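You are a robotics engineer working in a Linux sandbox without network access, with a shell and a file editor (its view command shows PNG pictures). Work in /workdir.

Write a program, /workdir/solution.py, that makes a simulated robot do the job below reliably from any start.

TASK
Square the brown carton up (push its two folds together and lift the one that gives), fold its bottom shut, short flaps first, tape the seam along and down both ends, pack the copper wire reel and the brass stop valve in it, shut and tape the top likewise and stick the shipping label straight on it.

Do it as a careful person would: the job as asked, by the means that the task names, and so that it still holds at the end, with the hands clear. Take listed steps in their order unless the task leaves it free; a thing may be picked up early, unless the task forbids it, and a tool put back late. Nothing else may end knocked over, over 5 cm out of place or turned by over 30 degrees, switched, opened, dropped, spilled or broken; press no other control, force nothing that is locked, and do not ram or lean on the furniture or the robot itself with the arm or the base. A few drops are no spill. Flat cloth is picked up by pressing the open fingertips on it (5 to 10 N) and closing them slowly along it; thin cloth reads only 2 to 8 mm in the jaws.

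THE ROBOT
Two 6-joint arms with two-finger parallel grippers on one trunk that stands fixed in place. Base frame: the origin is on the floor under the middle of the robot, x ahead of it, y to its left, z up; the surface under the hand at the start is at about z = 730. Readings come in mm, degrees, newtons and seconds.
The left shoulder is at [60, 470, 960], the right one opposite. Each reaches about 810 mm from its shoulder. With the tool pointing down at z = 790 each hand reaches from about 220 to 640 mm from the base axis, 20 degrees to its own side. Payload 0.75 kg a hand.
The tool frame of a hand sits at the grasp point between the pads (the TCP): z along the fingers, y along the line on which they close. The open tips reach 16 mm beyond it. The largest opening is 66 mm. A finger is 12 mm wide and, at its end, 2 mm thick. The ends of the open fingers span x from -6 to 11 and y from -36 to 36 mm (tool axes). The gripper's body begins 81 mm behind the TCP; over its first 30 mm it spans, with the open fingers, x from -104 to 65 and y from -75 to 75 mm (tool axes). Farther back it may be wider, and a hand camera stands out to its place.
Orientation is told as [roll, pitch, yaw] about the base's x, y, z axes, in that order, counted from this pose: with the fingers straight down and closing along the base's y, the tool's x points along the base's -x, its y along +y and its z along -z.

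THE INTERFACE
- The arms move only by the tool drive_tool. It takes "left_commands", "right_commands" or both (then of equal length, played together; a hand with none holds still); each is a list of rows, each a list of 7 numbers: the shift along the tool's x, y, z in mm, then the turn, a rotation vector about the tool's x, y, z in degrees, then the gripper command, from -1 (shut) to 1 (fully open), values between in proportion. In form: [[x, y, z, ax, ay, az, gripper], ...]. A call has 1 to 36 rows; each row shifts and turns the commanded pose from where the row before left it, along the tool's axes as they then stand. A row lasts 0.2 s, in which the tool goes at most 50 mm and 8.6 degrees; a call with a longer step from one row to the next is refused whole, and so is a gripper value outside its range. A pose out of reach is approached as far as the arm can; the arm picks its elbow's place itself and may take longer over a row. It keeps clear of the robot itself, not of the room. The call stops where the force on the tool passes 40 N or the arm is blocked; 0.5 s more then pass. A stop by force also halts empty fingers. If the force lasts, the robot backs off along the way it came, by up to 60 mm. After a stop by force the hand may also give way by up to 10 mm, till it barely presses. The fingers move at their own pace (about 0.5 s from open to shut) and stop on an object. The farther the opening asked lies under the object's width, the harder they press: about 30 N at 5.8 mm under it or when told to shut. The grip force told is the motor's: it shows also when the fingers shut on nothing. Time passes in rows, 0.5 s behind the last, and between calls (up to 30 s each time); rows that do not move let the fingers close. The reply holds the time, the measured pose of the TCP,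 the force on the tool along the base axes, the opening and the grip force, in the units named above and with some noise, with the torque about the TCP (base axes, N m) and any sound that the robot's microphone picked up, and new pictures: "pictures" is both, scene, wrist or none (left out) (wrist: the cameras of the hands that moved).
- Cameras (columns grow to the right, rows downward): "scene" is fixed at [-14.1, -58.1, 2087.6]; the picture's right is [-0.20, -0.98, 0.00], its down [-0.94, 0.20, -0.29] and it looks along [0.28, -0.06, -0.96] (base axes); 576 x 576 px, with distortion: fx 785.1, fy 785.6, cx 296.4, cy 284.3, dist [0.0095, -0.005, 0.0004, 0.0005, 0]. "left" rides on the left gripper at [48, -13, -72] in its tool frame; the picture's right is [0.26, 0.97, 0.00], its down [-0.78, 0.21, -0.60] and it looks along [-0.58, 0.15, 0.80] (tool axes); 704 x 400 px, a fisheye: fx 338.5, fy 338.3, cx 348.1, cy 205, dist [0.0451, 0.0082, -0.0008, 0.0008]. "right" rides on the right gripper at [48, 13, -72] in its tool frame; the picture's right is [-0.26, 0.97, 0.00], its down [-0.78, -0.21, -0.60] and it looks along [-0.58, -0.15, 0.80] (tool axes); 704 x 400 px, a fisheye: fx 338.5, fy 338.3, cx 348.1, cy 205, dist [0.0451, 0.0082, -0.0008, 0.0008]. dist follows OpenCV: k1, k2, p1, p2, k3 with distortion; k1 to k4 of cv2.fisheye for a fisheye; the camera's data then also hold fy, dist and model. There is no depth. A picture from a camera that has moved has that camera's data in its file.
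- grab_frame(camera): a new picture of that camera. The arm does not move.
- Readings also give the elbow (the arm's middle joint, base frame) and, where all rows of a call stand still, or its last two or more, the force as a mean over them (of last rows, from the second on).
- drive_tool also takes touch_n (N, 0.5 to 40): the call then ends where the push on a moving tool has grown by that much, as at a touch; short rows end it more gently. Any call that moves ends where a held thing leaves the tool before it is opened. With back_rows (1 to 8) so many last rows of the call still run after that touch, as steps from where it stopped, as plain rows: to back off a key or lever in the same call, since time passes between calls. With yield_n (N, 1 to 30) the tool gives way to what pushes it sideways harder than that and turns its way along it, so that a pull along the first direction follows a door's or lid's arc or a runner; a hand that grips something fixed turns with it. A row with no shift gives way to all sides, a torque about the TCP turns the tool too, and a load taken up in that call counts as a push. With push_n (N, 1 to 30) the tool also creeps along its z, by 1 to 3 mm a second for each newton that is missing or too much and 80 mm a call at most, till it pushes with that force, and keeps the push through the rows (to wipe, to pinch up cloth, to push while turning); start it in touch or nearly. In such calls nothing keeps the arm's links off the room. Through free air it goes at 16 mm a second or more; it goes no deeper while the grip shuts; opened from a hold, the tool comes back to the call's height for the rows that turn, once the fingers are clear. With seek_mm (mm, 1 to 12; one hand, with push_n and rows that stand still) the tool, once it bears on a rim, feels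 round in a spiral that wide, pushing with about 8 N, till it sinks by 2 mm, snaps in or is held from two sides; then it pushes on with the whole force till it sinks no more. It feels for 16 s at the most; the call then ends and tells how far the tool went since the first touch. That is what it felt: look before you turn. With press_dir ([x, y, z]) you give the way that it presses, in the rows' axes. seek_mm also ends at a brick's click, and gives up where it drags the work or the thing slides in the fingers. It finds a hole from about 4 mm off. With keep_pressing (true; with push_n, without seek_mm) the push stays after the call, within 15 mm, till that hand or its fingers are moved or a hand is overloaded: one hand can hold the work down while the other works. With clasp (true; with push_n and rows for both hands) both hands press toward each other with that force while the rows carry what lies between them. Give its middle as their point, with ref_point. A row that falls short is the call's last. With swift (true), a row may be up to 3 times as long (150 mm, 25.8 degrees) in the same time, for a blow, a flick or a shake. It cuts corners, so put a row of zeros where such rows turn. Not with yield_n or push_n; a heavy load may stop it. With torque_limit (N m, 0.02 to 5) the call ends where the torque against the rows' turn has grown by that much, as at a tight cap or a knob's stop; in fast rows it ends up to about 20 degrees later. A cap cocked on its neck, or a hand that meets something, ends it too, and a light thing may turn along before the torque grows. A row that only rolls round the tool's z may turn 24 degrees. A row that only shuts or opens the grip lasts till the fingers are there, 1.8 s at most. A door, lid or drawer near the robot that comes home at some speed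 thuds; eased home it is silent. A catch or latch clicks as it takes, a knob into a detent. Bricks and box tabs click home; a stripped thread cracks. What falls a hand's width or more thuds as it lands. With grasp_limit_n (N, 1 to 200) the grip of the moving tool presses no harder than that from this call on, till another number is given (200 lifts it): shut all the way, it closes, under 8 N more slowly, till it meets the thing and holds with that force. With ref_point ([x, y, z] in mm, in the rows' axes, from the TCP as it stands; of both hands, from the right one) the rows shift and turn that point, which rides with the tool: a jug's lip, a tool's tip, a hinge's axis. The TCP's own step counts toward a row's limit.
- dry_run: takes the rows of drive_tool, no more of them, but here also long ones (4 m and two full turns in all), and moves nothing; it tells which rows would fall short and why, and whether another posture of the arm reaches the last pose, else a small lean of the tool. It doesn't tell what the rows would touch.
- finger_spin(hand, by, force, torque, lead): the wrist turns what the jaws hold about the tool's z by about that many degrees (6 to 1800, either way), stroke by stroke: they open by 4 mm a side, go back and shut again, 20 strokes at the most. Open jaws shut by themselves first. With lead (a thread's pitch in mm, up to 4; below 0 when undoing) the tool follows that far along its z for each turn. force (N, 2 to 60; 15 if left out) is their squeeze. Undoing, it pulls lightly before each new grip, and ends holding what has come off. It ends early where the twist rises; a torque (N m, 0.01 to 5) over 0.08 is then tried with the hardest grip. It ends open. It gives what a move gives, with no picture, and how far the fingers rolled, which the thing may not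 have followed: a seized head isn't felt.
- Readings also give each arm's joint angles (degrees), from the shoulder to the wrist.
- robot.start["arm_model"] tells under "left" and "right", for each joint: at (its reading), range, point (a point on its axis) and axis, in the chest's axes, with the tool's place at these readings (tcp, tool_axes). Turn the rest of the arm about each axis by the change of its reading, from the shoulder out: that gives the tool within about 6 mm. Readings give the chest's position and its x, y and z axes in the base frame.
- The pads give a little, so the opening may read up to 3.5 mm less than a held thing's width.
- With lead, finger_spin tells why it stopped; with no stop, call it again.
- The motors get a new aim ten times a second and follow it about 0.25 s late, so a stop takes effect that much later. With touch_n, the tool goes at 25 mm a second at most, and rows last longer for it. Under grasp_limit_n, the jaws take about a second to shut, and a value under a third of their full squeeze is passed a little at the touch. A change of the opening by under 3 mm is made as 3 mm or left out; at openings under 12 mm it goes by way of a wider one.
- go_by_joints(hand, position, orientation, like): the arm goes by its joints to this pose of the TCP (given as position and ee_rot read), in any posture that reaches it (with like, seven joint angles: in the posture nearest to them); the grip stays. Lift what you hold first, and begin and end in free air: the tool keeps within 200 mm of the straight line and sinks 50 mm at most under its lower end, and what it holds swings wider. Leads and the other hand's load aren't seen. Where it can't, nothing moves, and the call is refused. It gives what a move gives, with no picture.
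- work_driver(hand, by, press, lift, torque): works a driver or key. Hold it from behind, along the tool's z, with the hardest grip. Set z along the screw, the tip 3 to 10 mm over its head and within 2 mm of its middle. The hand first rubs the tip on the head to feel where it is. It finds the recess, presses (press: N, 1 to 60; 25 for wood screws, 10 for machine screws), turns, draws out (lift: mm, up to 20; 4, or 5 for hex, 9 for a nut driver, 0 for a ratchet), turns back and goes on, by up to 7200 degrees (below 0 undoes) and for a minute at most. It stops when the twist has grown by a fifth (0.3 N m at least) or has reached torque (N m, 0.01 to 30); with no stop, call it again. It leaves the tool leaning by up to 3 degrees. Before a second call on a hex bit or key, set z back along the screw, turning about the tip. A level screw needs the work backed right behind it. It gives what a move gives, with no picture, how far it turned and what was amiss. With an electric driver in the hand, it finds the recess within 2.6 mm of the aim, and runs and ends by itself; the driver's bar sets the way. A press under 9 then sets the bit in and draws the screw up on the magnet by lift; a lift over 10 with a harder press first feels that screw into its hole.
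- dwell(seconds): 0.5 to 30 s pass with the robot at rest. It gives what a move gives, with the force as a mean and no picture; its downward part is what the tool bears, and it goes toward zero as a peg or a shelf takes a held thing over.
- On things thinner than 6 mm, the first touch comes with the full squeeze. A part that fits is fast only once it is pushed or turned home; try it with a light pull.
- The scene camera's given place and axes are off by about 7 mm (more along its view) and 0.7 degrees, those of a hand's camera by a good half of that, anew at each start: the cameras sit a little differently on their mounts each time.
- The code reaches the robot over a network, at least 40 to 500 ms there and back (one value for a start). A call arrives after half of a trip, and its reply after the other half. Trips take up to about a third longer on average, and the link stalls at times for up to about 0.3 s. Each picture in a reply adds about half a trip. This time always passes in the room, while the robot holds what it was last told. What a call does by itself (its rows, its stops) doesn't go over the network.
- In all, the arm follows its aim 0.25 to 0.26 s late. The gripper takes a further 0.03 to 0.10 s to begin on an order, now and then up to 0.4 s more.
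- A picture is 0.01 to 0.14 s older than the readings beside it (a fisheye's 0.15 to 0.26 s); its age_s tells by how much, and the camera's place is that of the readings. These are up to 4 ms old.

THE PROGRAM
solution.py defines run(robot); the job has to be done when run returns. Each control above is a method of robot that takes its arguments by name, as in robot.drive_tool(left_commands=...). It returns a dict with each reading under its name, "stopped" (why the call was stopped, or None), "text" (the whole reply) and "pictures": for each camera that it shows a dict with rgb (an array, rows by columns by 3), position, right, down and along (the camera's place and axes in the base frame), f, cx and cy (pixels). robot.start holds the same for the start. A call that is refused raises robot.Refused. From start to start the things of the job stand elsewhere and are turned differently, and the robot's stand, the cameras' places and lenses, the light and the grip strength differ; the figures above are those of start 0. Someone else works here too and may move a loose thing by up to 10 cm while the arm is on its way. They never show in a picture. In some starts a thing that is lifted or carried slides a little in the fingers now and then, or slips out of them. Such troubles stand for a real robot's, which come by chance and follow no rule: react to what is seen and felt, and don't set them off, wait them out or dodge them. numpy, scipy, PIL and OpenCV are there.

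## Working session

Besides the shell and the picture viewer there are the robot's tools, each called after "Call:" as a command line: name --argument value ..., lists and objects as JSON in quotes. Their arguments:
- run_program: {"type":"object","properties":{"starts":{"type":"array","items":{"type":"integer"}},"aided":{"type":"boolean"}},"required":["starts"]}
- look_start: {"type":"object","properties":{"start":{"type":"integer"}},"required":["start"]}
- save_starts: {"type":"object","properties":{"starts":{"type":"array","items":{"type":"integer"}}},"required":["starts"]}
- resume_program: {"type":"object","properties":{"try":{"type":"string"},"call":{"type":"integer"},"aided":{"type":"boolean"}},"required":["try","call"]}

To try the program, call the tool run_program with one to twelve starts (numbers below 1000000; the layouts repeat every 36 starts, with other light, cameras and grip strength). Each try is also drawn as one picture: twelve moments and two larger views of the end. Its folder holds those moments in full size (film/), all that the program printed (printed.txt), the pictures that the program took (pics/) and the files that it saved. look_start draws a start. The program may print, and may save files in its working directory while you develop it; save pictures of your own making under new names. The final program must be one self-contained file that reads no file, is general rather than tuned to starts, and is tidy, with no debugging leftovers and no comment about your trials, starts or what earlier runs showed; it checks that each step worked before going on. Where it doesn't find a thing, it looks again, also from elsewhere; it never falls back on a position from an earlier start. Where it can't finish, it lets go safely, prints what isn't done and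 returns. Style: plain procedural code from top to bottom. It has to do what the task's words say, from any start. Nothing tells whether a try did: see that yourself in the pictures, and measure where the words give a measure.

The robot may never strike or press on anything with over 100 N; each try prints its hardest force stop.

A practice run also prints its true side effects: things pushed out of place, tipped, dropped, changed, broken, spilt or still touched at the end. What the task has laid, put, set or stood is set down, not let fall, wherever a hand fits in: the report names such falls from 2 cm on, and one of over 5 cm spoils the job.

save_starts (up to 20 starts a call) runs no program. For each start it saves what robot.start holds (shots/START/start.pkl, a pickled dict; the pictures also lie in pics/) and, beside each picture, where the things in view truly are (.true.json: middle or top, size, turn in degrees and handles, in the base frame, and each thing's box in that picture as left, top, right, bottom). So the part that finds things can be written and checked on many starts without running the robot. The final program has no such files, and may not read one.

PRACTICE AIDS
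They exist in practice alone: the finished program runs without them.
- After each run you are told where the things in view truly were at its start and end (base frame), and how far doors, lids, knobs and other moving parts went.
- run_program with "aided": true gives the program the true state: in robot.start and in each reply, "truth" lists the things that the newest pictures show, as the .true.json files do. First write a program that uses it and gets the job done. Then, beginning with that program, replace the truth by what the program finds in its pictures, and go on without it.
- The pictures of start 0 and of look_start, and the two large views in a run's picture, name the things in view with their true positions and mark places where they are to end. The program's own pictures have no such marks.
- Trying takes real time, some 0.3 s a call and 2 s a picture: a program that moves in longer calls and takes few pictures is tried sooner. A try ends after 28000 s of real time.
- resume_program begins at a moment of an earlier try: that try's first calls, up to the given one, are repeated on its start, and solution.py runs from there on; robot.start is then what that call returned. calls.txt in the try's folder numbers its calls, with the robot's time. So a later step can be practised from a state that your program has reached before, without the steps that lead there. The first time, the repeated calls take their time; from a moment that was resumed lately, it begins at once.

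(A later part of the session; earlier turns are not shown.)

```bash
cd /workdir && cat src/a_base.py
```

```text
"""Erects a carton, tapes its bottom, packs it, tapes its top and labels it.

Lengths are in mm, angles in degrees, forces in N, places in the base frame. A pose is (position, axes);
a waypoint is a pose, with the force that the tool is to exert there as an optional third member.
"""
import re

import cv2
import numpy as np
from scipy.sparse import coo_matrix
from scipy.sparse.csgraph import connected_components
from scipy.spatial.transform import Rotation

X, Y, Z = np.eye(3)
LEFT, RIGHT = HANDS = ("left", "right")
SIDE = {LEFT: 1, RIGHT: -1}
OTHER = {LEFT: RIGHT, RIGHT: LEFT}
TABLE = 730.0
STATE = {}  # the robot, its last reply, and what has been found out about the room


class Trouble(Exception):
    """A step has not worked."""


# ---------------------------------------------------------------- geometry

def sin(angle):
    return np.sin(np.radians(angle))


def cos(angle):
    return np.cos(np.radians(angle))


def norm(v):
    return np.linalg.norm(v, axis=-1)


def unit(v):
    return np.asarray(v, float) / norm(v)[..., None]


def heading(angle):
    return np.stack([cos(angle), sin(angle), 0 * cos(angle)], -1)


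def azimuth(v):
    return np.degrees(np.arctan2(v[1], v[0]))


def wrap(angle, period=360):
    return (angle + period / 2) % period - period / 2


def rot(axis, angle):
    x, y, z = unit(axis)
    k = np.array([[0, -z, y], [z, 0, -x], [-y, x, 0]])
    return np.eye(3) + sin(angle) * k + (1 - cos(angle)) * k @ k


def frame(z, x):
    """Axes with this z, and with x as near to the given one as can be."""
    y = unit(np.cross(z, x))
    return np.column_stack([np.cross(y, unit(z)), y, unit(z)])


def moved(pose, shift):
    return (pose[0] + shift, *pose[1:])


def grid(*ranges):
    return np.stack(np.meshgrid(*ranges, indexing="ij"), -1).reshape(-1, len(ranges)).astype(float)


# ---------------------------------------------------------------- the arms

LINKS = np.array([[0, 0, 0], [0, 0, 0], [60, 0, 300], [0, 0, 200], [0, 0, 100], [0, 0, 0]], float)
LOWEST = np.array([-175, -104, 2, -175, -105, -175.0])
HIGHEST = np.array([175, 70, 178, 175, 126, 175.0])
STIFFNESS = np.array([1.2, 4.2, 3.8, 0.7, 1.3, 0.19])  # N m per degree
FARTHEST_LEAD = 50  # a command that lies much farther beyond the tool counts as a blocked arm
DOWN = np.diag([-1.0, 1, -1])
TIP = np.array([2, 0, 16.0])
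SHOULDER = {hand: (np.array([60.0, 470 * SIDE[hand], 960]), np.eye(3)) for hand in HANDS}  # as the readings have it
ARM = {hand: {} for hand in HANDS}


def chain(hand, q, shoulder=None):
    """The joints' points and axes, and the tool's pose, at the joint angles q."""
    (p, axes), points, directions = shoulder or ARM[hand]["shoulder"], [], []
    roll = -SIDE[hand] * Z
    for link, axis, angle in zip(LINKS, (roll, Y, Y, roll, Y, roll), q):
        p = p + axes @ link
        points.append(p)
        directions.append(axes @ axis)
        axes = axes @ rot(axis, angle)
    return np.array(points), np.array(directions), p + 200 * axes[:, 2], axes


def forward(hand, q, shoulder=None):
    return chain(hand, q, shoulder)[2:]


def inverse(hand, pose, near=None, shoulder=None):
    """Joint angles for a pose, in the posture nearest to near; None if it is too far."""
    p, axes = shoulder or ARM[hand]["shoulder"]
    w = (pose[0] - 200 * pose[1][:, 2] - p) @ axes
    d, upper, fore, crank = norm(w), np.hypot(60, 300), 300, np.arctan2(60, 300)
    if not 60 < d < upper + fore - 0.5:
        return None
    q2 = np.arctan2(np.hypot(w[0], w[1]), w[2]) - np.arccos((upper**2 + d**2 - fore**2) / (2 * upper * d)) - crank
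    q3 = np.pi - np.arccos((upper**2 + fore**2 - d**2) / (2 * upper * fore)) + crank
    m = (axes @ rot(Z, azimuth(w)) @ rot(Y, np.degrees(q2 + q3))).T @ pose[1]
    s = -SIDE[hand]
    q = np.degrees([s * np.arctan2(w[1], w[0]), q2, q3, s * np.arctan2(m[1, 2], m[0, 2]),
                    np.arccos(np.clip(m[2, 2], -1, 1)), s * np.arctan2(m[2, 1], -m[2, 0])])
    return q if near is None or np.abs(q - near).sum() <= np.abs(flipped(q) - near).sum() else flipped(q)


def flipped(q):
    """The other posture of the wrist for the same pose."""
    return np.r_[q[:3], wrap(q[3] + 180), -q[4], wrap(q[5] + 180)]


def within(q, margin=0):
    return q is not None and (q > LOWEST + margin).all() and (q < HIGHEST - margin).all()


def lever(hand, q, point):
    """The matrix that turns a force at a point of the tool into joint torques."""
    points, axes, p, tool = chain(hand, q)
    return np.cross(axes, p + tool @ point - points) / 1000


def droop(hand, q):
    """How far the joints sag under the arm's weight and its load, and their dead band."""
    points, axes, _, tool = chain(hand, q)
    index = np.arange(6)[:, None]
    arms = (points[4] + tool @ [-15, 0, 80] - points
            + 0.7 * (points[4] - points) * (index < 3) + 0.8 * (points[2] - points) * (index < 2))
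    moment = (np.cross(arms, -Z) * axes).sum(1) / 1000
    weight, middle = ARM[hand]["load"]
    sag = moment * [0, 1.22, 0.8, 5.5, 4, 0] - weight * lever(hand, q, middle) @ Z / STIFFNESS
    return sag, np.array([0.14, 0.27 + 0.57 * abs(moment[1]), 0.43, 0.22, 0.18, 0.2])


def read_joints(hand):
    """The joint angles as read, refined by the finer reading of the tool's pose."""
    reply = STATE["reply"]
    q = np.array(reply[hand + "_joint angles"])[[0, 1, 3, 4, 5, 6]]
    axes = Rotation.from_euler("xyz", reply[hand + "_ee_rot"], degrees=True).as_matrix() @ DOWN
    fine = inverse(hand, (np.array(reply[hand + "_position"]), axes), q, SHOULDER[hand])
    return fine if fine is not None and np.abs(fine - q).max() < 0.5 else q


def joints(hand):
    return read_joints(hand) + ARM[hand]["offset"]


def actual(hand, point=TIP):
    """Where a point of the tool has got to."""
    p, axes = forward(hand, joints(hand))
    return p + axes @ point


def aimed(hand):
    return forward(hand, ARM[hand]["aim"])


def opening(hand):
    return STATE["reply"][hand + "_gripper_width"]


def heard(sound):
    return sound in STATE["sounds"]


def call(control, **arguments):
    reply = getattr(STATE["robot"], control)(**arguments)
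    STATE["reply"] = {**STATE["reply"], **reply}
    STATE["sounds"] += str(reply.get("heard") or "")
    return reply


def by_joints(hand, q):
    """Sends an arm to the joint angles q by its joints; tells whether it went."""
    arm = ARM[hand]
    read = q - arm["offset"] - droop(hand, q)[0]
    p, axes = forward(hand, read, SHOULDER[hand])
    try:
        call("go_by_joints", hand=hand, position=p.tolist(), like=np.insert(read, 2, 0).tolist(),
             orientation=Rotation.from_matrix(axes @ DOWN).as_euler("xyz", degrees=True).tolist())
    except STATE["robot"].Refused:
        return False
    arm.update(aim=q, lead=np.zeros(6), push=np.zeros(3), command=(p, axes))
    return True


def anchor(hand):
    """Makes the commanded pose known, as that which keeps the arm where it is."""
    if not by_joints(hand, joints(hand)):
        ARM[hand].update(aim=joints(hand), lead=np.zeros(6), push=np.zeros(3),
                         command=forward(hand, read_joints(hand), SHOULDER[hand]))


def next_row(hand, q, push, lead):
    """The row that brings the soft arm to the joint angles q, pushing with the given force."""
    arm = ARM[hand]
    sag, band = droop(hand, q)
    if lead:
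        arm["lead"] = np.clip(arm["lead"] + 2 * (q - arm["aim"]), -band, band)
    beyond = lever(hand, q, arm["point"]) @ push / STIFFNESS
    beyond *= FARTHEST_LEAD / max(1000 * norm(np.radians(beyond) @ lever(hand, q, np.zeros(3))), FARTHEST_LEAD)
    goal = forward(hand, q + arm["lead"] - arm["offset"] - sag + beyond, SHOULDER[hand])
    p, axes = arm["command"]
    shift = axes.T @ (goal[0] - p)
    turn = Rotation.from_matrix(axes.T @ goal[1]).as_rotvec(degrees=True)
    shift, turn = shift * 49.5 / max(norm(shift), 49.5), turn * 8.5 / max(norm(turn), 8.5)
    arm.update(aim=q, push=push, command=(p + axes @ shift, axes @ Rotation.from_rotvec(turn, True).as_matrix()))
    return [*shift.tolist(), *turn.tolist(), float(np.clip(arm["jaws"] / 33 - 1, -1, 1))]


def play(tracks, lead=True):
    """Plays a list of (joint angles, push) for each hand, a row for each."""
    while any(tracks.values()):
        rows = {hand + "_commands": [next_row(hand, q, push, lead) for q, push in track[:36]]
                for hand, track in tracks.items()}
        reply, played = call("drive_tool", **rows), 36
        cause = reply["stopped"] or "out of reach" * ("out of reach" in reply["text"])
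        if cause:
            for hand in HANDS:
                anchor(hand)
            if "left the tool" not in cause or any(ARM[hand]["carried"] for hand in tracks):
                raise Trouble(f"a move was cut short ({cause})")
            played = int(re.search(r"\d+", cause)[0])
        tracks = {hand: track[played:] for hand, track in tracks.items()}


def count_rows(a, b, step, turn):
    angle = np.degrees(np.arccos(np.clip((np.trace(a[1].T @ b[1]) - 1) / 2, -1, 1)))
    return int(np.ceil(max(norm(b[0] - a[0]) / step, angle / turn, 1)))


def go(left=None, right=None, step=25, turn=5, still=0, lead=True):
    """Moves the hands together in straight lines through their waypoints; step and turn are a row's."""
    ways = {hand: [way] if isinstance(way, tuple) else way for hand, way in zip(HANDS, (left, right)) if way}
    last = {hand: (*aimed(hand), ARM[hand]["push"]) for hand in ways}
    tracks = {hand: [(ARM[hand]["aim"], ARM[hand]["push"])] for hand in ways}
    for waypoints in zip(*ways.values()):
        goal = {hand: (*waypoint, np.zeros(3))[:3] for hand, waypoint in zip(ways, waypoints)}
        rows = max(max(count_rows(last[hand], goal[hand], step, turn),
                       int(np.ceil(norm(goal[hand][2] - last[hand][2]) / 3))) for hand in ways)
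        for hand, track in tracks.items():
            a, b = last[hand], goal[hand]
            twist = Rotation.from_matrix(a[1].T @ b[1]).as_rotvec()
            for k in np.arange(1, rows + 1) / rows:
                pose = a[0] + k * (b[0] - a[0]), a[1] @ Rotation.from_rotvec(k * twist).as_matrix()
                q = inverse(hand, pose, track[-1][0])
                if not within(q) or np.abs(q - track[-1][0]).max() > 60:
                    raise Trouble(f"the {hand} hand cannot reach {pose[0].round()}")
                track.append((q, a[2] + k * (b[2] - a[2])))
        last = goal
    play({hand: track[1:] + track[-1:] * still for hand, track in tracks.items()}, lead)


def set_jaws(hand, width, rows=3):
    """Opens or shuts the jaws with the arm at rest; with no rows, they move during the next move."""
    ARM[hand]["jaws"] = width
    if rows:
        play({hand: [(ARM[hand]["aim"], ARM[hand]["push"])] * rows})


def stick(tip, toward, slope, roll=0):
    """The pose with the fingertips at tip, pointing toward an azimuth and down by slope."""
    axes = frame(cos(slope) * heading(toward) - sin(slope) * Z, -sin(slope) * heading(toward) - cos(slope) * Z)
    axes = axes @ rot(Z, roll)
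    return tip - axes @ TIP, axes


# ---------------------------------------------------------------- keeping clear

def solid(middle, size, axes=np.eye(3)):
    return np.array(middle, float), axes, np.array(size, float) / 2


def shell(x0, x1, y0, y1, z0, z1, pitch=22):
    """Points on the surface of a block."""
    points = grid(*[np.linspace(a, b, int(np.ceil((b - a) / pitch)) + 1) for a, b in ((x0, x1), (y0, y1), (z0, z1))])
    return points[((points == [x0, y0, z0]) | (points == [x1, y1, z1])).any(1)]


FINGER = np.array([[x, y, z] for z in range(16, -53, -17)
                   for x in np.linspace(-3 - 0.37 * (16 - z), 8 + 0.32 * (16 - z), 3)
                   for y in (0, 2 + 0.37 * (16 - z))])
PALM = {hand: [shell(-25, 25, -76, 76, -99, -73), shell(-113, -60, -27, 27, -138, -93),
               shell(44, 65, -13 * SIDE[hand] - 14, -13 * SIDE[hand] + 14, -94, -72),
               shell(-60, -25, -20, 20, -133, -85), shell(-34, 34, -34, 34, -160, -100, 34)] for hand in HANDS}
ROOM = {"table": [solid((600, 0, TABLE - 100), (900, 3000, 200))], "beam": [solid((0, 0, 770), (350, 1400, 112))],
        "arm bases": [solid(p - 110 * Z, (110, 110, 100)) for p, _ in SHOULDER.values()],
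        "leaflets": [solid((662, 0, TABLE - 29), (120, 3000, 900), rot(Y, 29))]}


def obstacles(*without):
    return [block for name, blocks in ROOM.items() if name not in without for block in blocks]


def fingers(width):
    finger = FINGER + width / 2 * Y
    return [finger, finger * [1, -1, 1]]


def outline(hand, q, width=None, carried=None):
    """Points all over the arm, the hand and what it carries, and a radius for each."""
    points, _, p, axes = chain(hand, q)
    parts = PALM[hand] + (fingers(ARM[hand]["jaws"]) + ARM[hand]["carried"] if width is None else fingers(width) + carried)
    tool = np.vstack(parts) @ axes.T + p
    links = np.vstack([np.linspace(points[1], points[2], 7)[1:], np.linspace(points[2], points[4], 9),
                       p - 170 * axes[:, 2]])
    return np.vstack([tool, links]), np.r_[np.zeros(len(tool)), np.full(len(links), 40.0)]


def distance(points, block):
    beyond = np.abs((points - block[0]) @ block[1]) - block[2]
    return norm(np.maximum(beyond, 0)) + np.minimum(beyond.max(-1), 0)


def gap(points, radii, solids):
    return min((distance(points, block) - radii).min() for block in solids)


def arm_solids(hand, q):
    points, _, p, axes = chain(hand, q)
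    parts = [((0, 0, -28), (56, 90, 90)), ((20, 0, -86), (90, 152, 28)), ((-45, 0, -115), (140, 60, 55)),
             ((0, 0, -165), (76, 76, 130))]
    parts += [((part.max(0) + part.min(0)) / 2, np.ptp(part, axis=0)) for part in ARM[hand]["carried"]]
    links = [solid((a + b) / 2, (70, 70, norm(b - a) + 60), frame(b - a, np.cross(b - a, Z) + 1e-6))
             for a, b in (points[[1, 2]], points[[2, 4]])]
    return [solid(p + axes @ middle, size, axes) for middle, size in parts] + links


def joint_rows(hand, a, b):
    rows = 1
    while True:
        angles = np.linspace(a, b, rows + 1)
        poses = [forward(hand, q) for q in angles]
        if all(count_rows(u, v, 42, 7.5) == 1 for u, v in zip(poses, poses[1:])):
            return list(angles[1:])
        rows += 1 + rows // 8


def route(hand, a, b, solids):
    """Joint angles, row by row, that lead from a to b around the solids."""
    ends = [(points, gap(points, radii, solids)) for points, radii in (outline(hand, a), outline(hand, b))]

    def free(u, v):
        for q in np.linspace(u, v, int(np.abs(v - u).max() / 3) + 2):
            points, radii = outline(hand, q)
            if gap(points, radii, solids) < min(30, *[g - 3 + 0.15 * norm(points - end).max() for end, g in ends]):
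                return False
        return True

    def around(q):
        p, axes = forward(hand, q)
        home = unit((SHOULDER[hand][0] - p) * [1, 1, 0])
        near = [inverse(hand, (p + k * way, axes), q)
                for k in (50, 100, 160, 230) for way in (Z, -axes[:, 2], unit(Z + home), home)]
        return [q] + [c for c in near if within(c) and np.abs(c - q).max() < 70 and free(q, c)][:8]

    def length(way):
        return np.abs(np.diff(way, axis=0) * [2, 2, 2, 1, 1, 0.5]).max(1).sum()

    ways = [[a, b]]
    if not free(a, b):
        starts, goals, mean = around(a), around(b), (a + b) / 2
        high = [np.r_[mean[0] - back, lift, mean[3:]] for back in (0, 25, 50) for lift in ((-10, 80), (-35, 100))]
        ways = sorted(([a, u, v, b] for u in starts for v in goals), key=length)
        ways += sorted(([a, u, m, v, b] for u in starts[:5] for v in goals[:5] for m in high), key=length)
    for way in ways:
        if all(free(u, v) for u, v in zip(way[1:-2], way[2:-1])):
            return [q for u, v in zip(way, way[1:]) if norm(u - v) > 1e-6 for q in joint_rows(hand, u, v)] or [b]
    raise Trouble(f"there is no free way for the {hand} hand")


def sweep(ways):
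    """Plays ways of joint angles. Where a wrist is nearly straight, rows would lose the posture: joints take over."""
    bent = np.all([np.abs(way)[:, 4] > 9 for way in ways.values()], 0)
    for part in np.split(np.arange(len(bent)), np.flatnonzero(np.diff(bent)) + 1):
        if bent[part[0]]:
            play({hand: [(way[k], np.zeros(3)) for k in [*part, part[-1]]] for hand, way in ways.items()})
        elif not all(by_joints(hand, way[min(part[-1] + 1, len(way) - 1)]) for hand, way in ways.items()):
            raise Trouble("a wrist cannot turn over")


def travel(left=None, right=None):
    """Brings the hands through free air to poses or joint angles, together where their ways lie apart."""
    goals = {hand: inverse(hand, goal) if isinstance(goal, tuple) else np.array(goal, float)
             for hand, goal in zip(HANDS, (left, right)) if goal is not None}
    for hand, q in goals.items():
        if not within(q):
            raise Trouble(f"a place is out of the {hand} hand's reach")
    room = obstacles()
    if len(goals) == 2:
        ways = {hand: route(hand, ARM[hand]["aim"], goals[hand], room) for hand in HANDS}
        rows = max(map(len, ways.values()))
        ways = {hand: way + way[-1:] * (rows - len(way)) for hand, way in ways.items()}
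        apart = [gap(*outline(LEFT, a), arm_solids(RIGHT, b)) for a, b in zip(ways[LEFT], ways[RIGHT])]
        if min(apart) > min(40, apart[0] - 3, apart[-1] - 3):
            return sweep(ways)
    for hand in sorted(goals, key=lambda h: -gap(*outline(h, goals[h]), arm_solids(OTHER[h], ARM[OTHER[h]]["aim"]))):
        sweep({hand: route(hand, ARM[hand]["aim"], goals[hand], room + arm_solids(OTHER[hand], ARM[OTHER[hand]]["aim"]))})


def wake(robot):
    STATE.update(robot=robot, reply=robot.start, sounds="", errors=np.zeros(42))
    for hand in HANDS:
        ARM[hand].update(offset=np.zeros(6), shoulder=SHOULDER[hand], jaws=66, point=TIP, load=(0, TIP), carried=[])
        anchor(hand)
```

```bash
cd /workdir && cat src/d_plan.py
```

```text
# ---------------------------------------------------------------- the things
# The standing carton has its own axes: x along its seam, from the middle of its foot. Its sides, each with a flap,
# are numbered: 0 the far end, 1 the near end, 2 the left side, 3 the right side.

THINGS = {}  # the place of each thing
BODIES = {"flat carton": [((75, 0, 7), (374, 254, 14))], "reel": [((0, 0, 19), (50, 50, 38))],
          "valve": [((0, 0, 14), (72, 28, 28)), ((0, 0, 35), (30, 30, 12))],
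          "gun": [((-89, -17, 29), (130, 22, 34)), ((36, 8, 29), (100, 100, 58)), ((118, -38, 28), (72, 52, 56))],
          "label": [((0, 26, 37), (120, 118, 75)), ((0, 0, 73), (76, 114, 6))]}
UPSIDE_DOWN, UPRIGHT = 126.5, 52.5  # how high the middle of the walls stands
FIRM_X = 285  # from here on there is surely table
NEAREST_Y = 62  # a thing that lies farther right is in the way of the standing carton


def own(place, points):
    """Points that are given in a thing's own axes, in the base frame."""
    return place[:3] + np.array(points, float) @ rot(Z, place[3]).T


def body_points(name):
    return [shell(*np.column_stack([np.subtract(middle, np.divide(size, 2)), np.add(middle, np.divide(size, 2))]).ravel())
            for middle, size in BODIES[name]]


def note(name, place):
    THINGS[name] = place
    ROOM[name] = [solid(own(place, middle), size, rot(Z, place[3])) for middle, size in BODIES[name]]


def side_of(place, waist, side, shear=0):
    """The middle of a flap's hinge, and the way from there into the carton."""
    s = 1 - 2 * (side % 2)
    middle, inward = (112 * s * X, -s * heading(shear)) if side < 2 else (77 * s * heading(90 + shear), -s * Y)
    return own(place, middle + (waist + (46.5 if side < 2 else 50.5)) * Z), rot(Z, place[3]) @ inward


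# ---------------------------------------------------------------- the ways of the hands

FOLD_EDGE = np.array([-3, 0, 16.0])  # the edge of the fingertips that bears on a fold
OFF_MIDDLE = 16  # the folds are held this much toward the bottom flaps
OPENING = [  # shear, squeeze, slope of the diagonal, height, lean of each hand, share of the way to where it is to stand
    (2, 15, 0, 0, 65, 65, 0), (10, 15, 4, 12, 65, 65, 0), (20, 14, 9, 28, 65, 65, 0), (40, 11, 16, 50, 60, 65, 0),
    (60, 8, 24, 68, 60, 65, 0), (75, 6, 15, 100, 42, 52, 0), (85, 6, 0, 150, 28, 40, 0.3), (105, 6, 0, 185, 22, 42, 0.7),
    (135, 6, 0, 215, 20, 44, 1), (135, 12, 0, 230, 20, 44, 1), (135, 12, 0, 245, 15, 15, 1)]
GUN_GRIP = np.array([-36, 17, 34.0]), DOWN  # the gun's pose in the tool's axes
ROLLER = np.array([141, -50.5, 28])
LEANS = {LEFT: (0, -10, -20, 10, 20, -30), RIGHT: (0, -10, -20)}  # for the reel and the valve
STRIP = [  # the roller along the seam and over the top, the gun's lean, the push along the seam and down
    [(-165, 30, 15, 0, 0), (-150, -55, 15, 0, 0), (-135, -55, 10, 0, 0)],
    [(-126.5, -55, 10, 5, 0), (-126.5, -55, 10, 5, 0), (-126.5, -10, 12, 5, 0), (-127, 2, 14, 1, 0), (-124, 11, 17, 0, 0),
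     (-116, 16, 20, 0, 0), (-104, 16, 25, 0, 0), (-100, 12.5, 27, 0, 5), (-60, 12.5, 35, 0, 7), (-30, 12.5, 40, 0, 7)],
    [(40, 12.5, 45, 0, 7), (100, 12.5, 45, 0, 7)],
    [(112, 12.5, 50, 0, 4), (122, 12.5, 55, 0, 0), (132, 5, 55, 0, 0), (134, -16, 55, 0, 0), (126.5, -16, 55, -2, 0),
     (126.5, -16, 55, -6, 0), (126.5, -55, 55, -6, 0)],
    [(126.5, -55, lean, -6, 0) for lean in (45, 40, 35, 30)],
    [(126.5, -55, 42, 0, 0), (155, -55, 42, 0, 0), (160, 50, 35, 0, 0)]]


def unzip(pairs):
    return [pair[0] for pair in pairs], [pair[1] for pair in pairs]


def at_folds(middle, along, up, shear, squeeze, leans, wide=0, dip=0):
    """Both hands on the two folds that are pushed together."""
    span = np.sqrt(220**2 + 150**2 + 2 * 220 * 150 * cos(shear)) + shear / 30 + wide
    turns = [frame(s * cos(lean) * along - sin(lean) * up, -s * sin(lean) * along - cos(lean) * up)
             for s, lean in zip((1, -1), leans)]
    turns[0] = rot(np.cross(Z, turns[0][:, 2]), dip) @ turns[0]
    return [(middle - s * along * span / 2 - axes @ FOLD_EDGE - off * along, axes, s * squeeze * along)
            for s, axes, off in zip((1, -1), turns, (20 * sin(dip), 0))]


def beside_folds(flat, height, wide):
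    return at_folds(own(flat, [75, -OFF_MIDDLE, 4.6 + height]), heading(flat[3]), Z, 2, 0, (65, 65), wide)


def opening_way(flat, stand):
    """From the first push on the folds to the carton hanging over the place where it is to stand, open and overbent."""
    start, way = own(flat, [75, -OFF_MIDDLE, 4]), []
    for shear, squeeze, slope, height, *leans, share in OPENING:
        along = heading(flat[3] + share * (-90 - flat[3]))
        way.append(at_folds(start + share * (stand[:3] - start) * [1, 1, 0] + height * Z, cos(slope) * along + sin(slope) * Z,
                            cos(slope) * Z - sin(slope) * along, shear, squeeze, leans))
    return way


def standing_way(place):
    """Turns the open carton bottom up, sets it down and lets it spring back."""
    over, along = place[:3] + 253 * Z, heading(place[3] - 141)
    up, seat = np.cross(Z, along), place[:3] + (UPSIDE_DOWN + OFF_MIDDLE) * Z
    return ([at_folds(over, -Y, rot(Y, roll) @ Z, 135, 12, (15 - roll / 9,) * 2) for roll in (45, 90)],
            [at_folds(seat + height * Z, along, up, 135, 10, (-8, 8), 0, dip) for height, dip in ((50, 0), (15, 9), (1, 9))],
            [at_folds(seat + height * Z, along, up, shear, 0, (-8, 8), 0, dip)
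             for shear, height, dip in ((135, 1, 9), (105, 1, 9), (88, 10, 15), (85, 90, 20))])


def drag_way(flat, goal, points):
    """Upright fingers that press on points of the flat carton and slide it to the goal."""
    places = np.linspace(flat, goal, 5)
    rows = [(flat, 90, 0), (flat, 20, 0), (flat, 9, 3), *[(place, 9, 10) for place in places], (goal, 9, 0), (goal, 90, 0)]
    turns = {hand: rot(np.cross(Z, SHOULDER[hand][0] - flat[:3]), 7) @ DOWN for hand in points}
    return {hand: [(own(place, [*point, height]) - turns[hand] @ TIP, turns[hand], -press * Z) for place, height, press in rows]
            for hand, point in points.items()}


def inner_finger(hinge, inward, tip, slope, turn, push):
    """The hand across a wall, pointing out of the carton, with the tip of its inner finger at a point."""
    axes = frame(-cos(slope) * inward - sin(slope) * Z, turn * np.cross(Z, inward))
    tip = hinge + tip[0] * inward + tip[1] * Z - 33 * (sin(slope) * inward - cos(slope) * Z)
    return tip - axes @ TIP, axes, -push * Z


def short_flap_way(hinge, inward, turn):
    """Folds an end flap in with the back of the inner finger; then the jaws straddle the wall and overbend it."""
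    way = []
    for angle, reach, slope, off, push in ((0, 58, 50, 32, 0), (0, 58, 55, 8, 0), (0, 58, 55, 0, 3), (15, 58, 55, 0, 5),
                                           (30, 58, 55, 0, 6), (50, 58, 65, 0, 6), (70, 52, 75, 0, 7), (90, 48, 80, 0, 8)):
        along, out = np.array([sin(angle), cos(angle)]), np.array([-cos(angle), sin(angle)])
        flank = np.array([cos(slope - 20), sin(slope - 20)])
        tip = reach * along if angle + slope > 110 else 76 * along - (76 - reach) * flank + off * flank[::-1] * [-1, 1]
        way.append(inner_finger(hinge, inward, tip + 2 * out + 2 * np.array([-sin(slope), cos(slope)]), slope, turn, push))
    return way + [inner_finger(hinge, inward, tip, slope, turn, push)
                  for tip, slope, push in (((45.5, -28), 80, 8), ((52, 30), 75, 0), ((60, 100), 70, 0))]


def long_flaps_way(place, waist, shear, angles):
    """Both hands fold the side flaps in, from the angles at which they stand."""
    way = []
    for share, last, off, push in ((0, 0, 35, 0), (0, 0, 6, 0), (0.15, 90, 0, 2), (0.35, 90, 0, 4), (0.55, 90, 0, 5),
                                   (0.75, 90, 0, 7), (1, 90, 0, 8), (1, 90, 0, 11), (1, 65, 0, 0), (1, 40, 0, 0),
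                                   (1, 40, 45, 0)):
        way.append([])
        for side, first in zip((2, 3), angles):
            hinge, inward = side_of(place, waist, side, shear)
            angle = first + share * (last - first)
            out = sin(angle) * Z - cos(angle) * inward
            tip = hinge + 58 * (cos(angle) * Z + sin(angle) * inward) + (2 + off) * out
            way[-1].append((*stick(tip, azimuth(inward), 30 + min(angle, 0) / 2), -push * out))
    return way


def spread_way(place):
    """Both hands bend the side flaps of the top outward."""
    way = []
    for angle, off, push in ((0, 40, 0), (0, 6, 0), (10, 0, 2), (25, 0, 3), (40, 0, 4), (55, 0, 4), (40, 0, 0), (25, 0, 0),
                             (20, 40, 0)):
        way.append([])
        for side in (2, 3):
            hinge, inward = side_of(place, UPRIGHT, side)
            rim = hinge + 76 * (cos(angle) * Z - sin(angle) * inward) + 2 * (sin(angle) * Z + cos(angle) * inward)
            flank, up = cos(35) * inward - sin(35) * Z, cos(35) * Z + sin(35) * inward
            tip = rim + 18 * flank + off * up + 6 * (sin(55) * inward + cos(55) * Z)
            way[-1].append((*stick(tip, azimuth(inward), 55), -push * up))
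    return way


def gun_lifting_way(gun, grip):
    """From the gun lying flat to the gun on edge in the air; its nose bears on the table till it is nearly on edge."""
    way = []
    for roll, pitch, lift in ((0, 0, 0), (15, 8, 0), (35, 17, 0), (55, 24, 0), (70, 30, 35), (90, 35, 130)):
        axes = rot(Z, gun[3]) @ rot(Y, pitch) @ rot(X, roll)
        foot = ROLLER * [1, 1, 0]
        origin = own(gun, foot) + (lift + 11 * np.sqrt(1 - min(axes[2, 2]**2, 1))) * Z - axes @ foot
        way.append((origin - axes @ grip[1].T @ grip[0], axes @ grip[1].T))
    return way


def strip_way(place, waist, grip):
    """The stages of laying a strip from the far end to the near one."""
    top, onward = own(place, (waist + 52.5) * Z), -heading(place[3])

    def waypoint(along, height, lean, push, press):
        axes = frame(np.cross(Z, onward), -cos(lean) * Z - sin(lean) * onward) @ grip[1].T
        return top + along * onward + height * Z - axes @ (grip[0] + grip[1] @ ROLLER), axes, push * onward - press * Z

    return [[waypoint(*row) for row in stage] for stage in STRIP]


def holding_way(place, waist):
    """The stages of the left hand, which holds the flaps shut ahead of the roller and the carton still behind it."""
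    stages = ([(-60, -28, 80, 0), (-60, -28, 46, 0), (-60, -19, 32, 4), (-60, -14, 16, 8), (-60, -13, 5, 14)],
              [(-60, -13, 13, 0), (-60, 60, 30, 0), (-20, 90, 30, 0)],
              [(30, 60, 30, 0), (30, 0, 20, 0), (30, 0, 5, 3), (30, 0, 5, 14)],
              [(30, 0, 15, 0), (30, 130, 85, 0)])
    return [[(*stick(own(place, [x, y, waist + 52.5 + z]), place[3] - 90, 30), -press * Z) for x, y, z, press in stage]
            for stage in stages]


def clasp(pivot, yaw, turned, squeeze=0, off=0):
    """Both hands on the side walls: the left one is a pivot, the open right one turns the top toward the robot."""
    across, pair = heading(yaw + 90), []
    for s, angle, slope in ((1, 180, 15), (-1, 90 + turned, turned / 6)):
        down = rot(across, -angle) @ Z
        axes = frame(sin(slope) * down - s * cos(slope) * across, down)
        bearing = [2.5 - 5.5 * min(slope / 5, 1), 0, 16]
        pair.append((pivot + s * (79 + off) * across - axes @ bearing, axes, -s * squeeze * across))
    return pair


def carrying_way(start, end, turn):
    """Takes the carton at one pivot, turns it by 0 or 90 degrees and sets it down; start and end are the pivot's places."""
    def at(pivot, height, *state):
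        return clasp(pivot[:3] + height * Z, pivot[3], *state)

    first = 90 - turn
    carrying = ([at(end, TABLE + 205 - end[2], turned, 9) for turned in range(0, 91, 15)] if turn else
                [at(pivot, 20, 90, 9) for pivot in np.linspace(start, end, 4)])
    return ([at(start, 25, first, 0, 40), at(start, 0, first, 0, 8)],
            [at(start, height, first, 9) for height in (0, 0, 20)], carrying + [at(end, 15, 90, 9)],
            [at(end, -2, 90, 9), at(end, -2, 90), at(end, 0, 90, 0, 10), at(end, 20, 90, 0, 40)])


def shifted(place, point):
    return np.r_[own(place, point), place[3]]


def shifting_way(place, work, waist):
    return carrying_way(shifted(place, (waist + 40) * Z), shifted(work, (waist + 40) * Z), 0)


def tipping_way(place, work):
    """From bottom up to lying on the near end, a little short of the work place."""
    return carrying_way(shifted(place, (UPSIDE_DOWN + 18) * Z), shifted(work, [-30, 0, 114]), 90)


def righting_way(place, work):
    """From lying on the near end to upright at the work place."""
    return carrying_way(shifted(place, [41, 0, 164]), shifted(work, [-50, 0, UPRIGHT + 41]), 90)


def grasp_way(foot, turn, lean, heights=(85, 20, 0)):
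    """The hand comes down on the top rim of the reel or the valve, which stands at foot."""
    axes = rot(Z, turn) @ rot(Y, lean) @ DOWN
    return [(foot[:3] + (30.5 + height) * Z - axes @ TIP, axes) for height in heights]


def peeling_way(label):
    """The left hand comes to the overhanging end of the label, and draws the label off the feeder."""
    return [stick(own(label, [0, y - 57, z + 75]), label[3] + 90, 22, 90)
            for y, z in ((-25, 60), (-15, 8), (-5, 2), (15, -4), (0, 0), (-25, 5), (-60, 12), (-100, 25), (-100, 120))]


def label_way(place):
    """The left hand lowers the label, far end first, and draws back from under it."""
    return [stick(own(place, [x, 30, UPRIGHT + 52.5 + z]), place[3], 22, 90)
            for x, z in ((-22, 110), (-22, 66), (-22, 56), (-29, 42), (-36, 26), (-40, 12), (-41, 5), (-41, 11), (-80, 12),
                         (-100, 60))]


# ---------------------------------------------------------------- choosing places

AMPLE = 25


def follow(hand, way):
    """Joint angles along a way, in the posture that stays farthest from the limits, and how far that is in mm."""
    first, runs = inverse(hand, way[0]), []
    for q in () if first is None else (first, flipped(first)):
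        run = [q]
        for pose in way[1:]:
            run.append(inverse(hand, pose, run[-1]))
            if run[-1] is None:
                return None, -1
        steady = 100 - np.abs(np.diff(run, axis=0, prepend=[q])).max()
        runs.append((run, 4 * min(np.min(run - LOWEST), np.min(HIGHEST - run), np.abs(run)[:, 4].min(), steady, 15)))
    return max(runs, key=lambda pair: pair[1], default=(None, -1))


def margins(hand, way, width, solids, carried=()):
    """How much room an arm has along a way: to the limits of its joints, of its reach, and to the solids."""
    yield 604 - max(norm(pose[0] - 200 * pose[1][:, 2] - SHOULDER[hand][0]) for pose in way)
    run, slack = follow(hand, way)
    yield slack
    for q in run or ():
        yield gap(*outline(hand, q, width, list(carried)), solids)


def pair_margins(pairs, widths, solids):
    for hand, way, width in zip(HANDS, unzip(pairs), widths):
        yield from margins(hand, way, width, solids)


def roomiest(options, room_for, ample):
    """The first option that leaves ample room, or else the one that leaves the most; and how much that is."""
    most, chosen = 0, None
    for option in options:
        least = ample
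        for margin in room_for(option):
            least = min(least, margin)
            if least <= most:
                break
        if least > most:
            most, chosen = least, option
        if most >= ample:
            break
    return chosen, most


def choose(options, room_for, purpose, ample=AMPLE):
    chosen, _ = roomiest(options, room_for, ample)
    if chosen is None:
        raise Trouble(f"there is no room {purpose}")
    return chosen


def entry(hand, way):
    """The joint angles from which a hand can follow a way."""
    run, slack = follow(hand, way)
    if slack <= 0:
        raise Trouble(f"a place is out of the {hand} hand's reach")
    return run[0]


def approach(left=None, right=None):
    """Brings the hands to where their ways begin."""
    travel(*[way and entry(hand, way) for hand, way in zip(HANDS, (left, right))])


def by_nearness(places, near, weights=(1, 1, 0, 4)):
    return places[np.argsort(norm((places - near) * weights), kind="stable")]


def carried_gun(grip):
    return [part @ grip[1].T + grip[0] for part in body_points("gun")]


def end_flap_margins(place, waist, solids):
    for side in (0, 1):
        yield max(min(margins(RIGHT, short_flap_way(*side_of(place, waist, side), turn), 66, solids)) for turn in (1, -1))


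def work_margins(place, waist):
    """The room for all that is done to the carton at a place, with that side up."""
    solids = obstacles("table", "beam", "flat carton", "carton")
    yield from (place[0] - FIRM_X - 90, gap(own(place, shell(-114, 114, -79, 79, 0, 100)), 0, solids) + 5)
    yield from margins(LEFT, sum(holding_way(place, waist), []), 0, solids)
    yield from margins(RIGHT, sum(strip_way(place, waist, GUN_GRIP), []), 20, solids, carried_gun(GUN_GRIP))
    yield from pair_margins(long_flaps_way(place, waist, 0, (0, 0)), (0, 0), solids)
    if waist == UPSIDE_DOWN:
        yield from pair_margins(sum(tipping_way(place, place), []), (0, 50), solids)
    else:
        yield from margins(LEFT, label_way(place), 10, solids)


def work_place(waist):
    places = grid(np.arange(FIRM_X + 115, 470, 15), np.arange(-200, -30, 15), [TABLE], [-5, 0, 5, 10])
    return choose(by_nearness(places, [415, -110, TABLE, 0]), lambda place: work_margins(place, waist), "for the carton")


def standing_place(work):
    """Where the carton is first stood up and has its end flaps folded."""
    solids = obstacles("table", "flat carton", "carton")

    def room_for(place):
        yield gap(own(place, shell(-150, 150, -85, 85, 0, 100)), 0, solids) + 5
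        yield from pair_margins(sum(standing_way(place), []), (40, 40), solids)
        place = place + [0, 0, 0, 6]
        yield from end_flap_margins(place, UPSIDE_DOWN, solids)
        yield from pair_margins(sum(shifting_way(place, work, UPSIDE_DOWN), []), (0, 50), solids)

    places = grid(np.arange(FIRM_X + 95, 450, 15), np.arange(-230, -30, 15), [TABLE], [15, 20, 25, 30])
    return choose(by_nearness(places, [400, -120, TABLE, 25]), room_for, "to stand the carton up", 18)


def packing_place(start):
    """Where the carton is to stand once it is turned over."""
    solids = obstacles("table", "beam", "carton")

    def room_for(place):
        yield gap(own(place, shell(-145, 114, -79, 79, 0, 100)), 0, solids) + 5
        yield from pair_margins(spread_way(place), (0, 0), solids)
        for way in righting_way(shifted(place, -6 * X), place), tipping_way(start, place):
            yield from (margin + 8 for margin in pair_margins(sum(way, []), (0, 50), solids))
        yield from end_flap_margins(place, UPRIGHT, solids)
        yield from work_margins(place, UPRIGHT)

    places = grid(np.arange(FIRM_X + 115, 450, 15), np.arange(-160, -60, 10), [TABLE], [0, 5])
    return choose(by_nearness(places, [FIRM_X + 115, -124, TABLE, 0]), room_for, "to pack the carton", 16)


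def best_grasp(hand, foot, leans, solids):
    """The turn and the lean with which a hand best comes down on a thing at foot, and the room that it has."""
    bearing = azimuth(foot[:3] - SHOULDER[hand][0])
    options = [(bearing + s * turn, lean) for lean in leans for turn in range(0, 170, 24) for s in (1, -1)[:1 + (turn > 0)]]
    return roomiest(options, lambda option: margins(hand, grasp_way(foot, *option), 66, solids), 15)


def relay_place(name, lean):
    """Where the left hand, with this lean, can set a thing down for the right one to take it."""
    solids = obstacles("table", name)

    def room_for(foot):
        yield gap(foot[:3] + 20 * Z, 38, solids)
        yield best_grasp(RIGHT, foot, LEANS[RIGHT], solids)[1]
        yield best_grasp(LEFT, foot, [lean], solids)[1]

    feet = grid(np.arange(FIRM_X + 30, 430, 15), np.arange(NEAREST_Y + 5, 145, 12), [TABLE], [0])
    return choose(by_nearness(feet, feet[0]), room_for, "to pass a thing on", 13)


def squaring_margins(flat, stand, solids):
    yield from own(flat, [[-120, -OFF_MIDDLE, 0], [270, -OFF_MIDDLE, 0]])[:, 0] - FIRM_X
    yield from pair_margins([beside_folds(flat, 60, 20), beside_folds(flat, 0, 20)] + opening_way(flat, stand), (40, 40), solids)


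def squaring_place(flat, stand):
    """The nearest place to square the flat carton up, to which it can be slid without meeting anything."""
    solids, points = obstacles("table", "flat carton"), shell(-112, 262, -127, 127, 7, 7)
    now = min(gap(own(flat, points), 0, solids), 10)

    def room_for(goal):
        yield AMPLE * (own(goal, points)[:, 1].max() <= max(own(flat, points)[:, 1].max(), THINGS["label"][1]))
        for place in np.linspace(goal, flat, 5)[:-1]:
            yield 15 + gap(own(place, points), 0, solids) - now
        yield from squaring_margins(goal, stand, solids)

    places = grid(np.arange(310, 470, 10), np.arange(-220, 30, 10), [TABLE], np.arange(-115, -60, 5))
    return choose(by_nearness(places, flat, (1, 1, 0, 3)), room_for, "to square the carton", 15)
```

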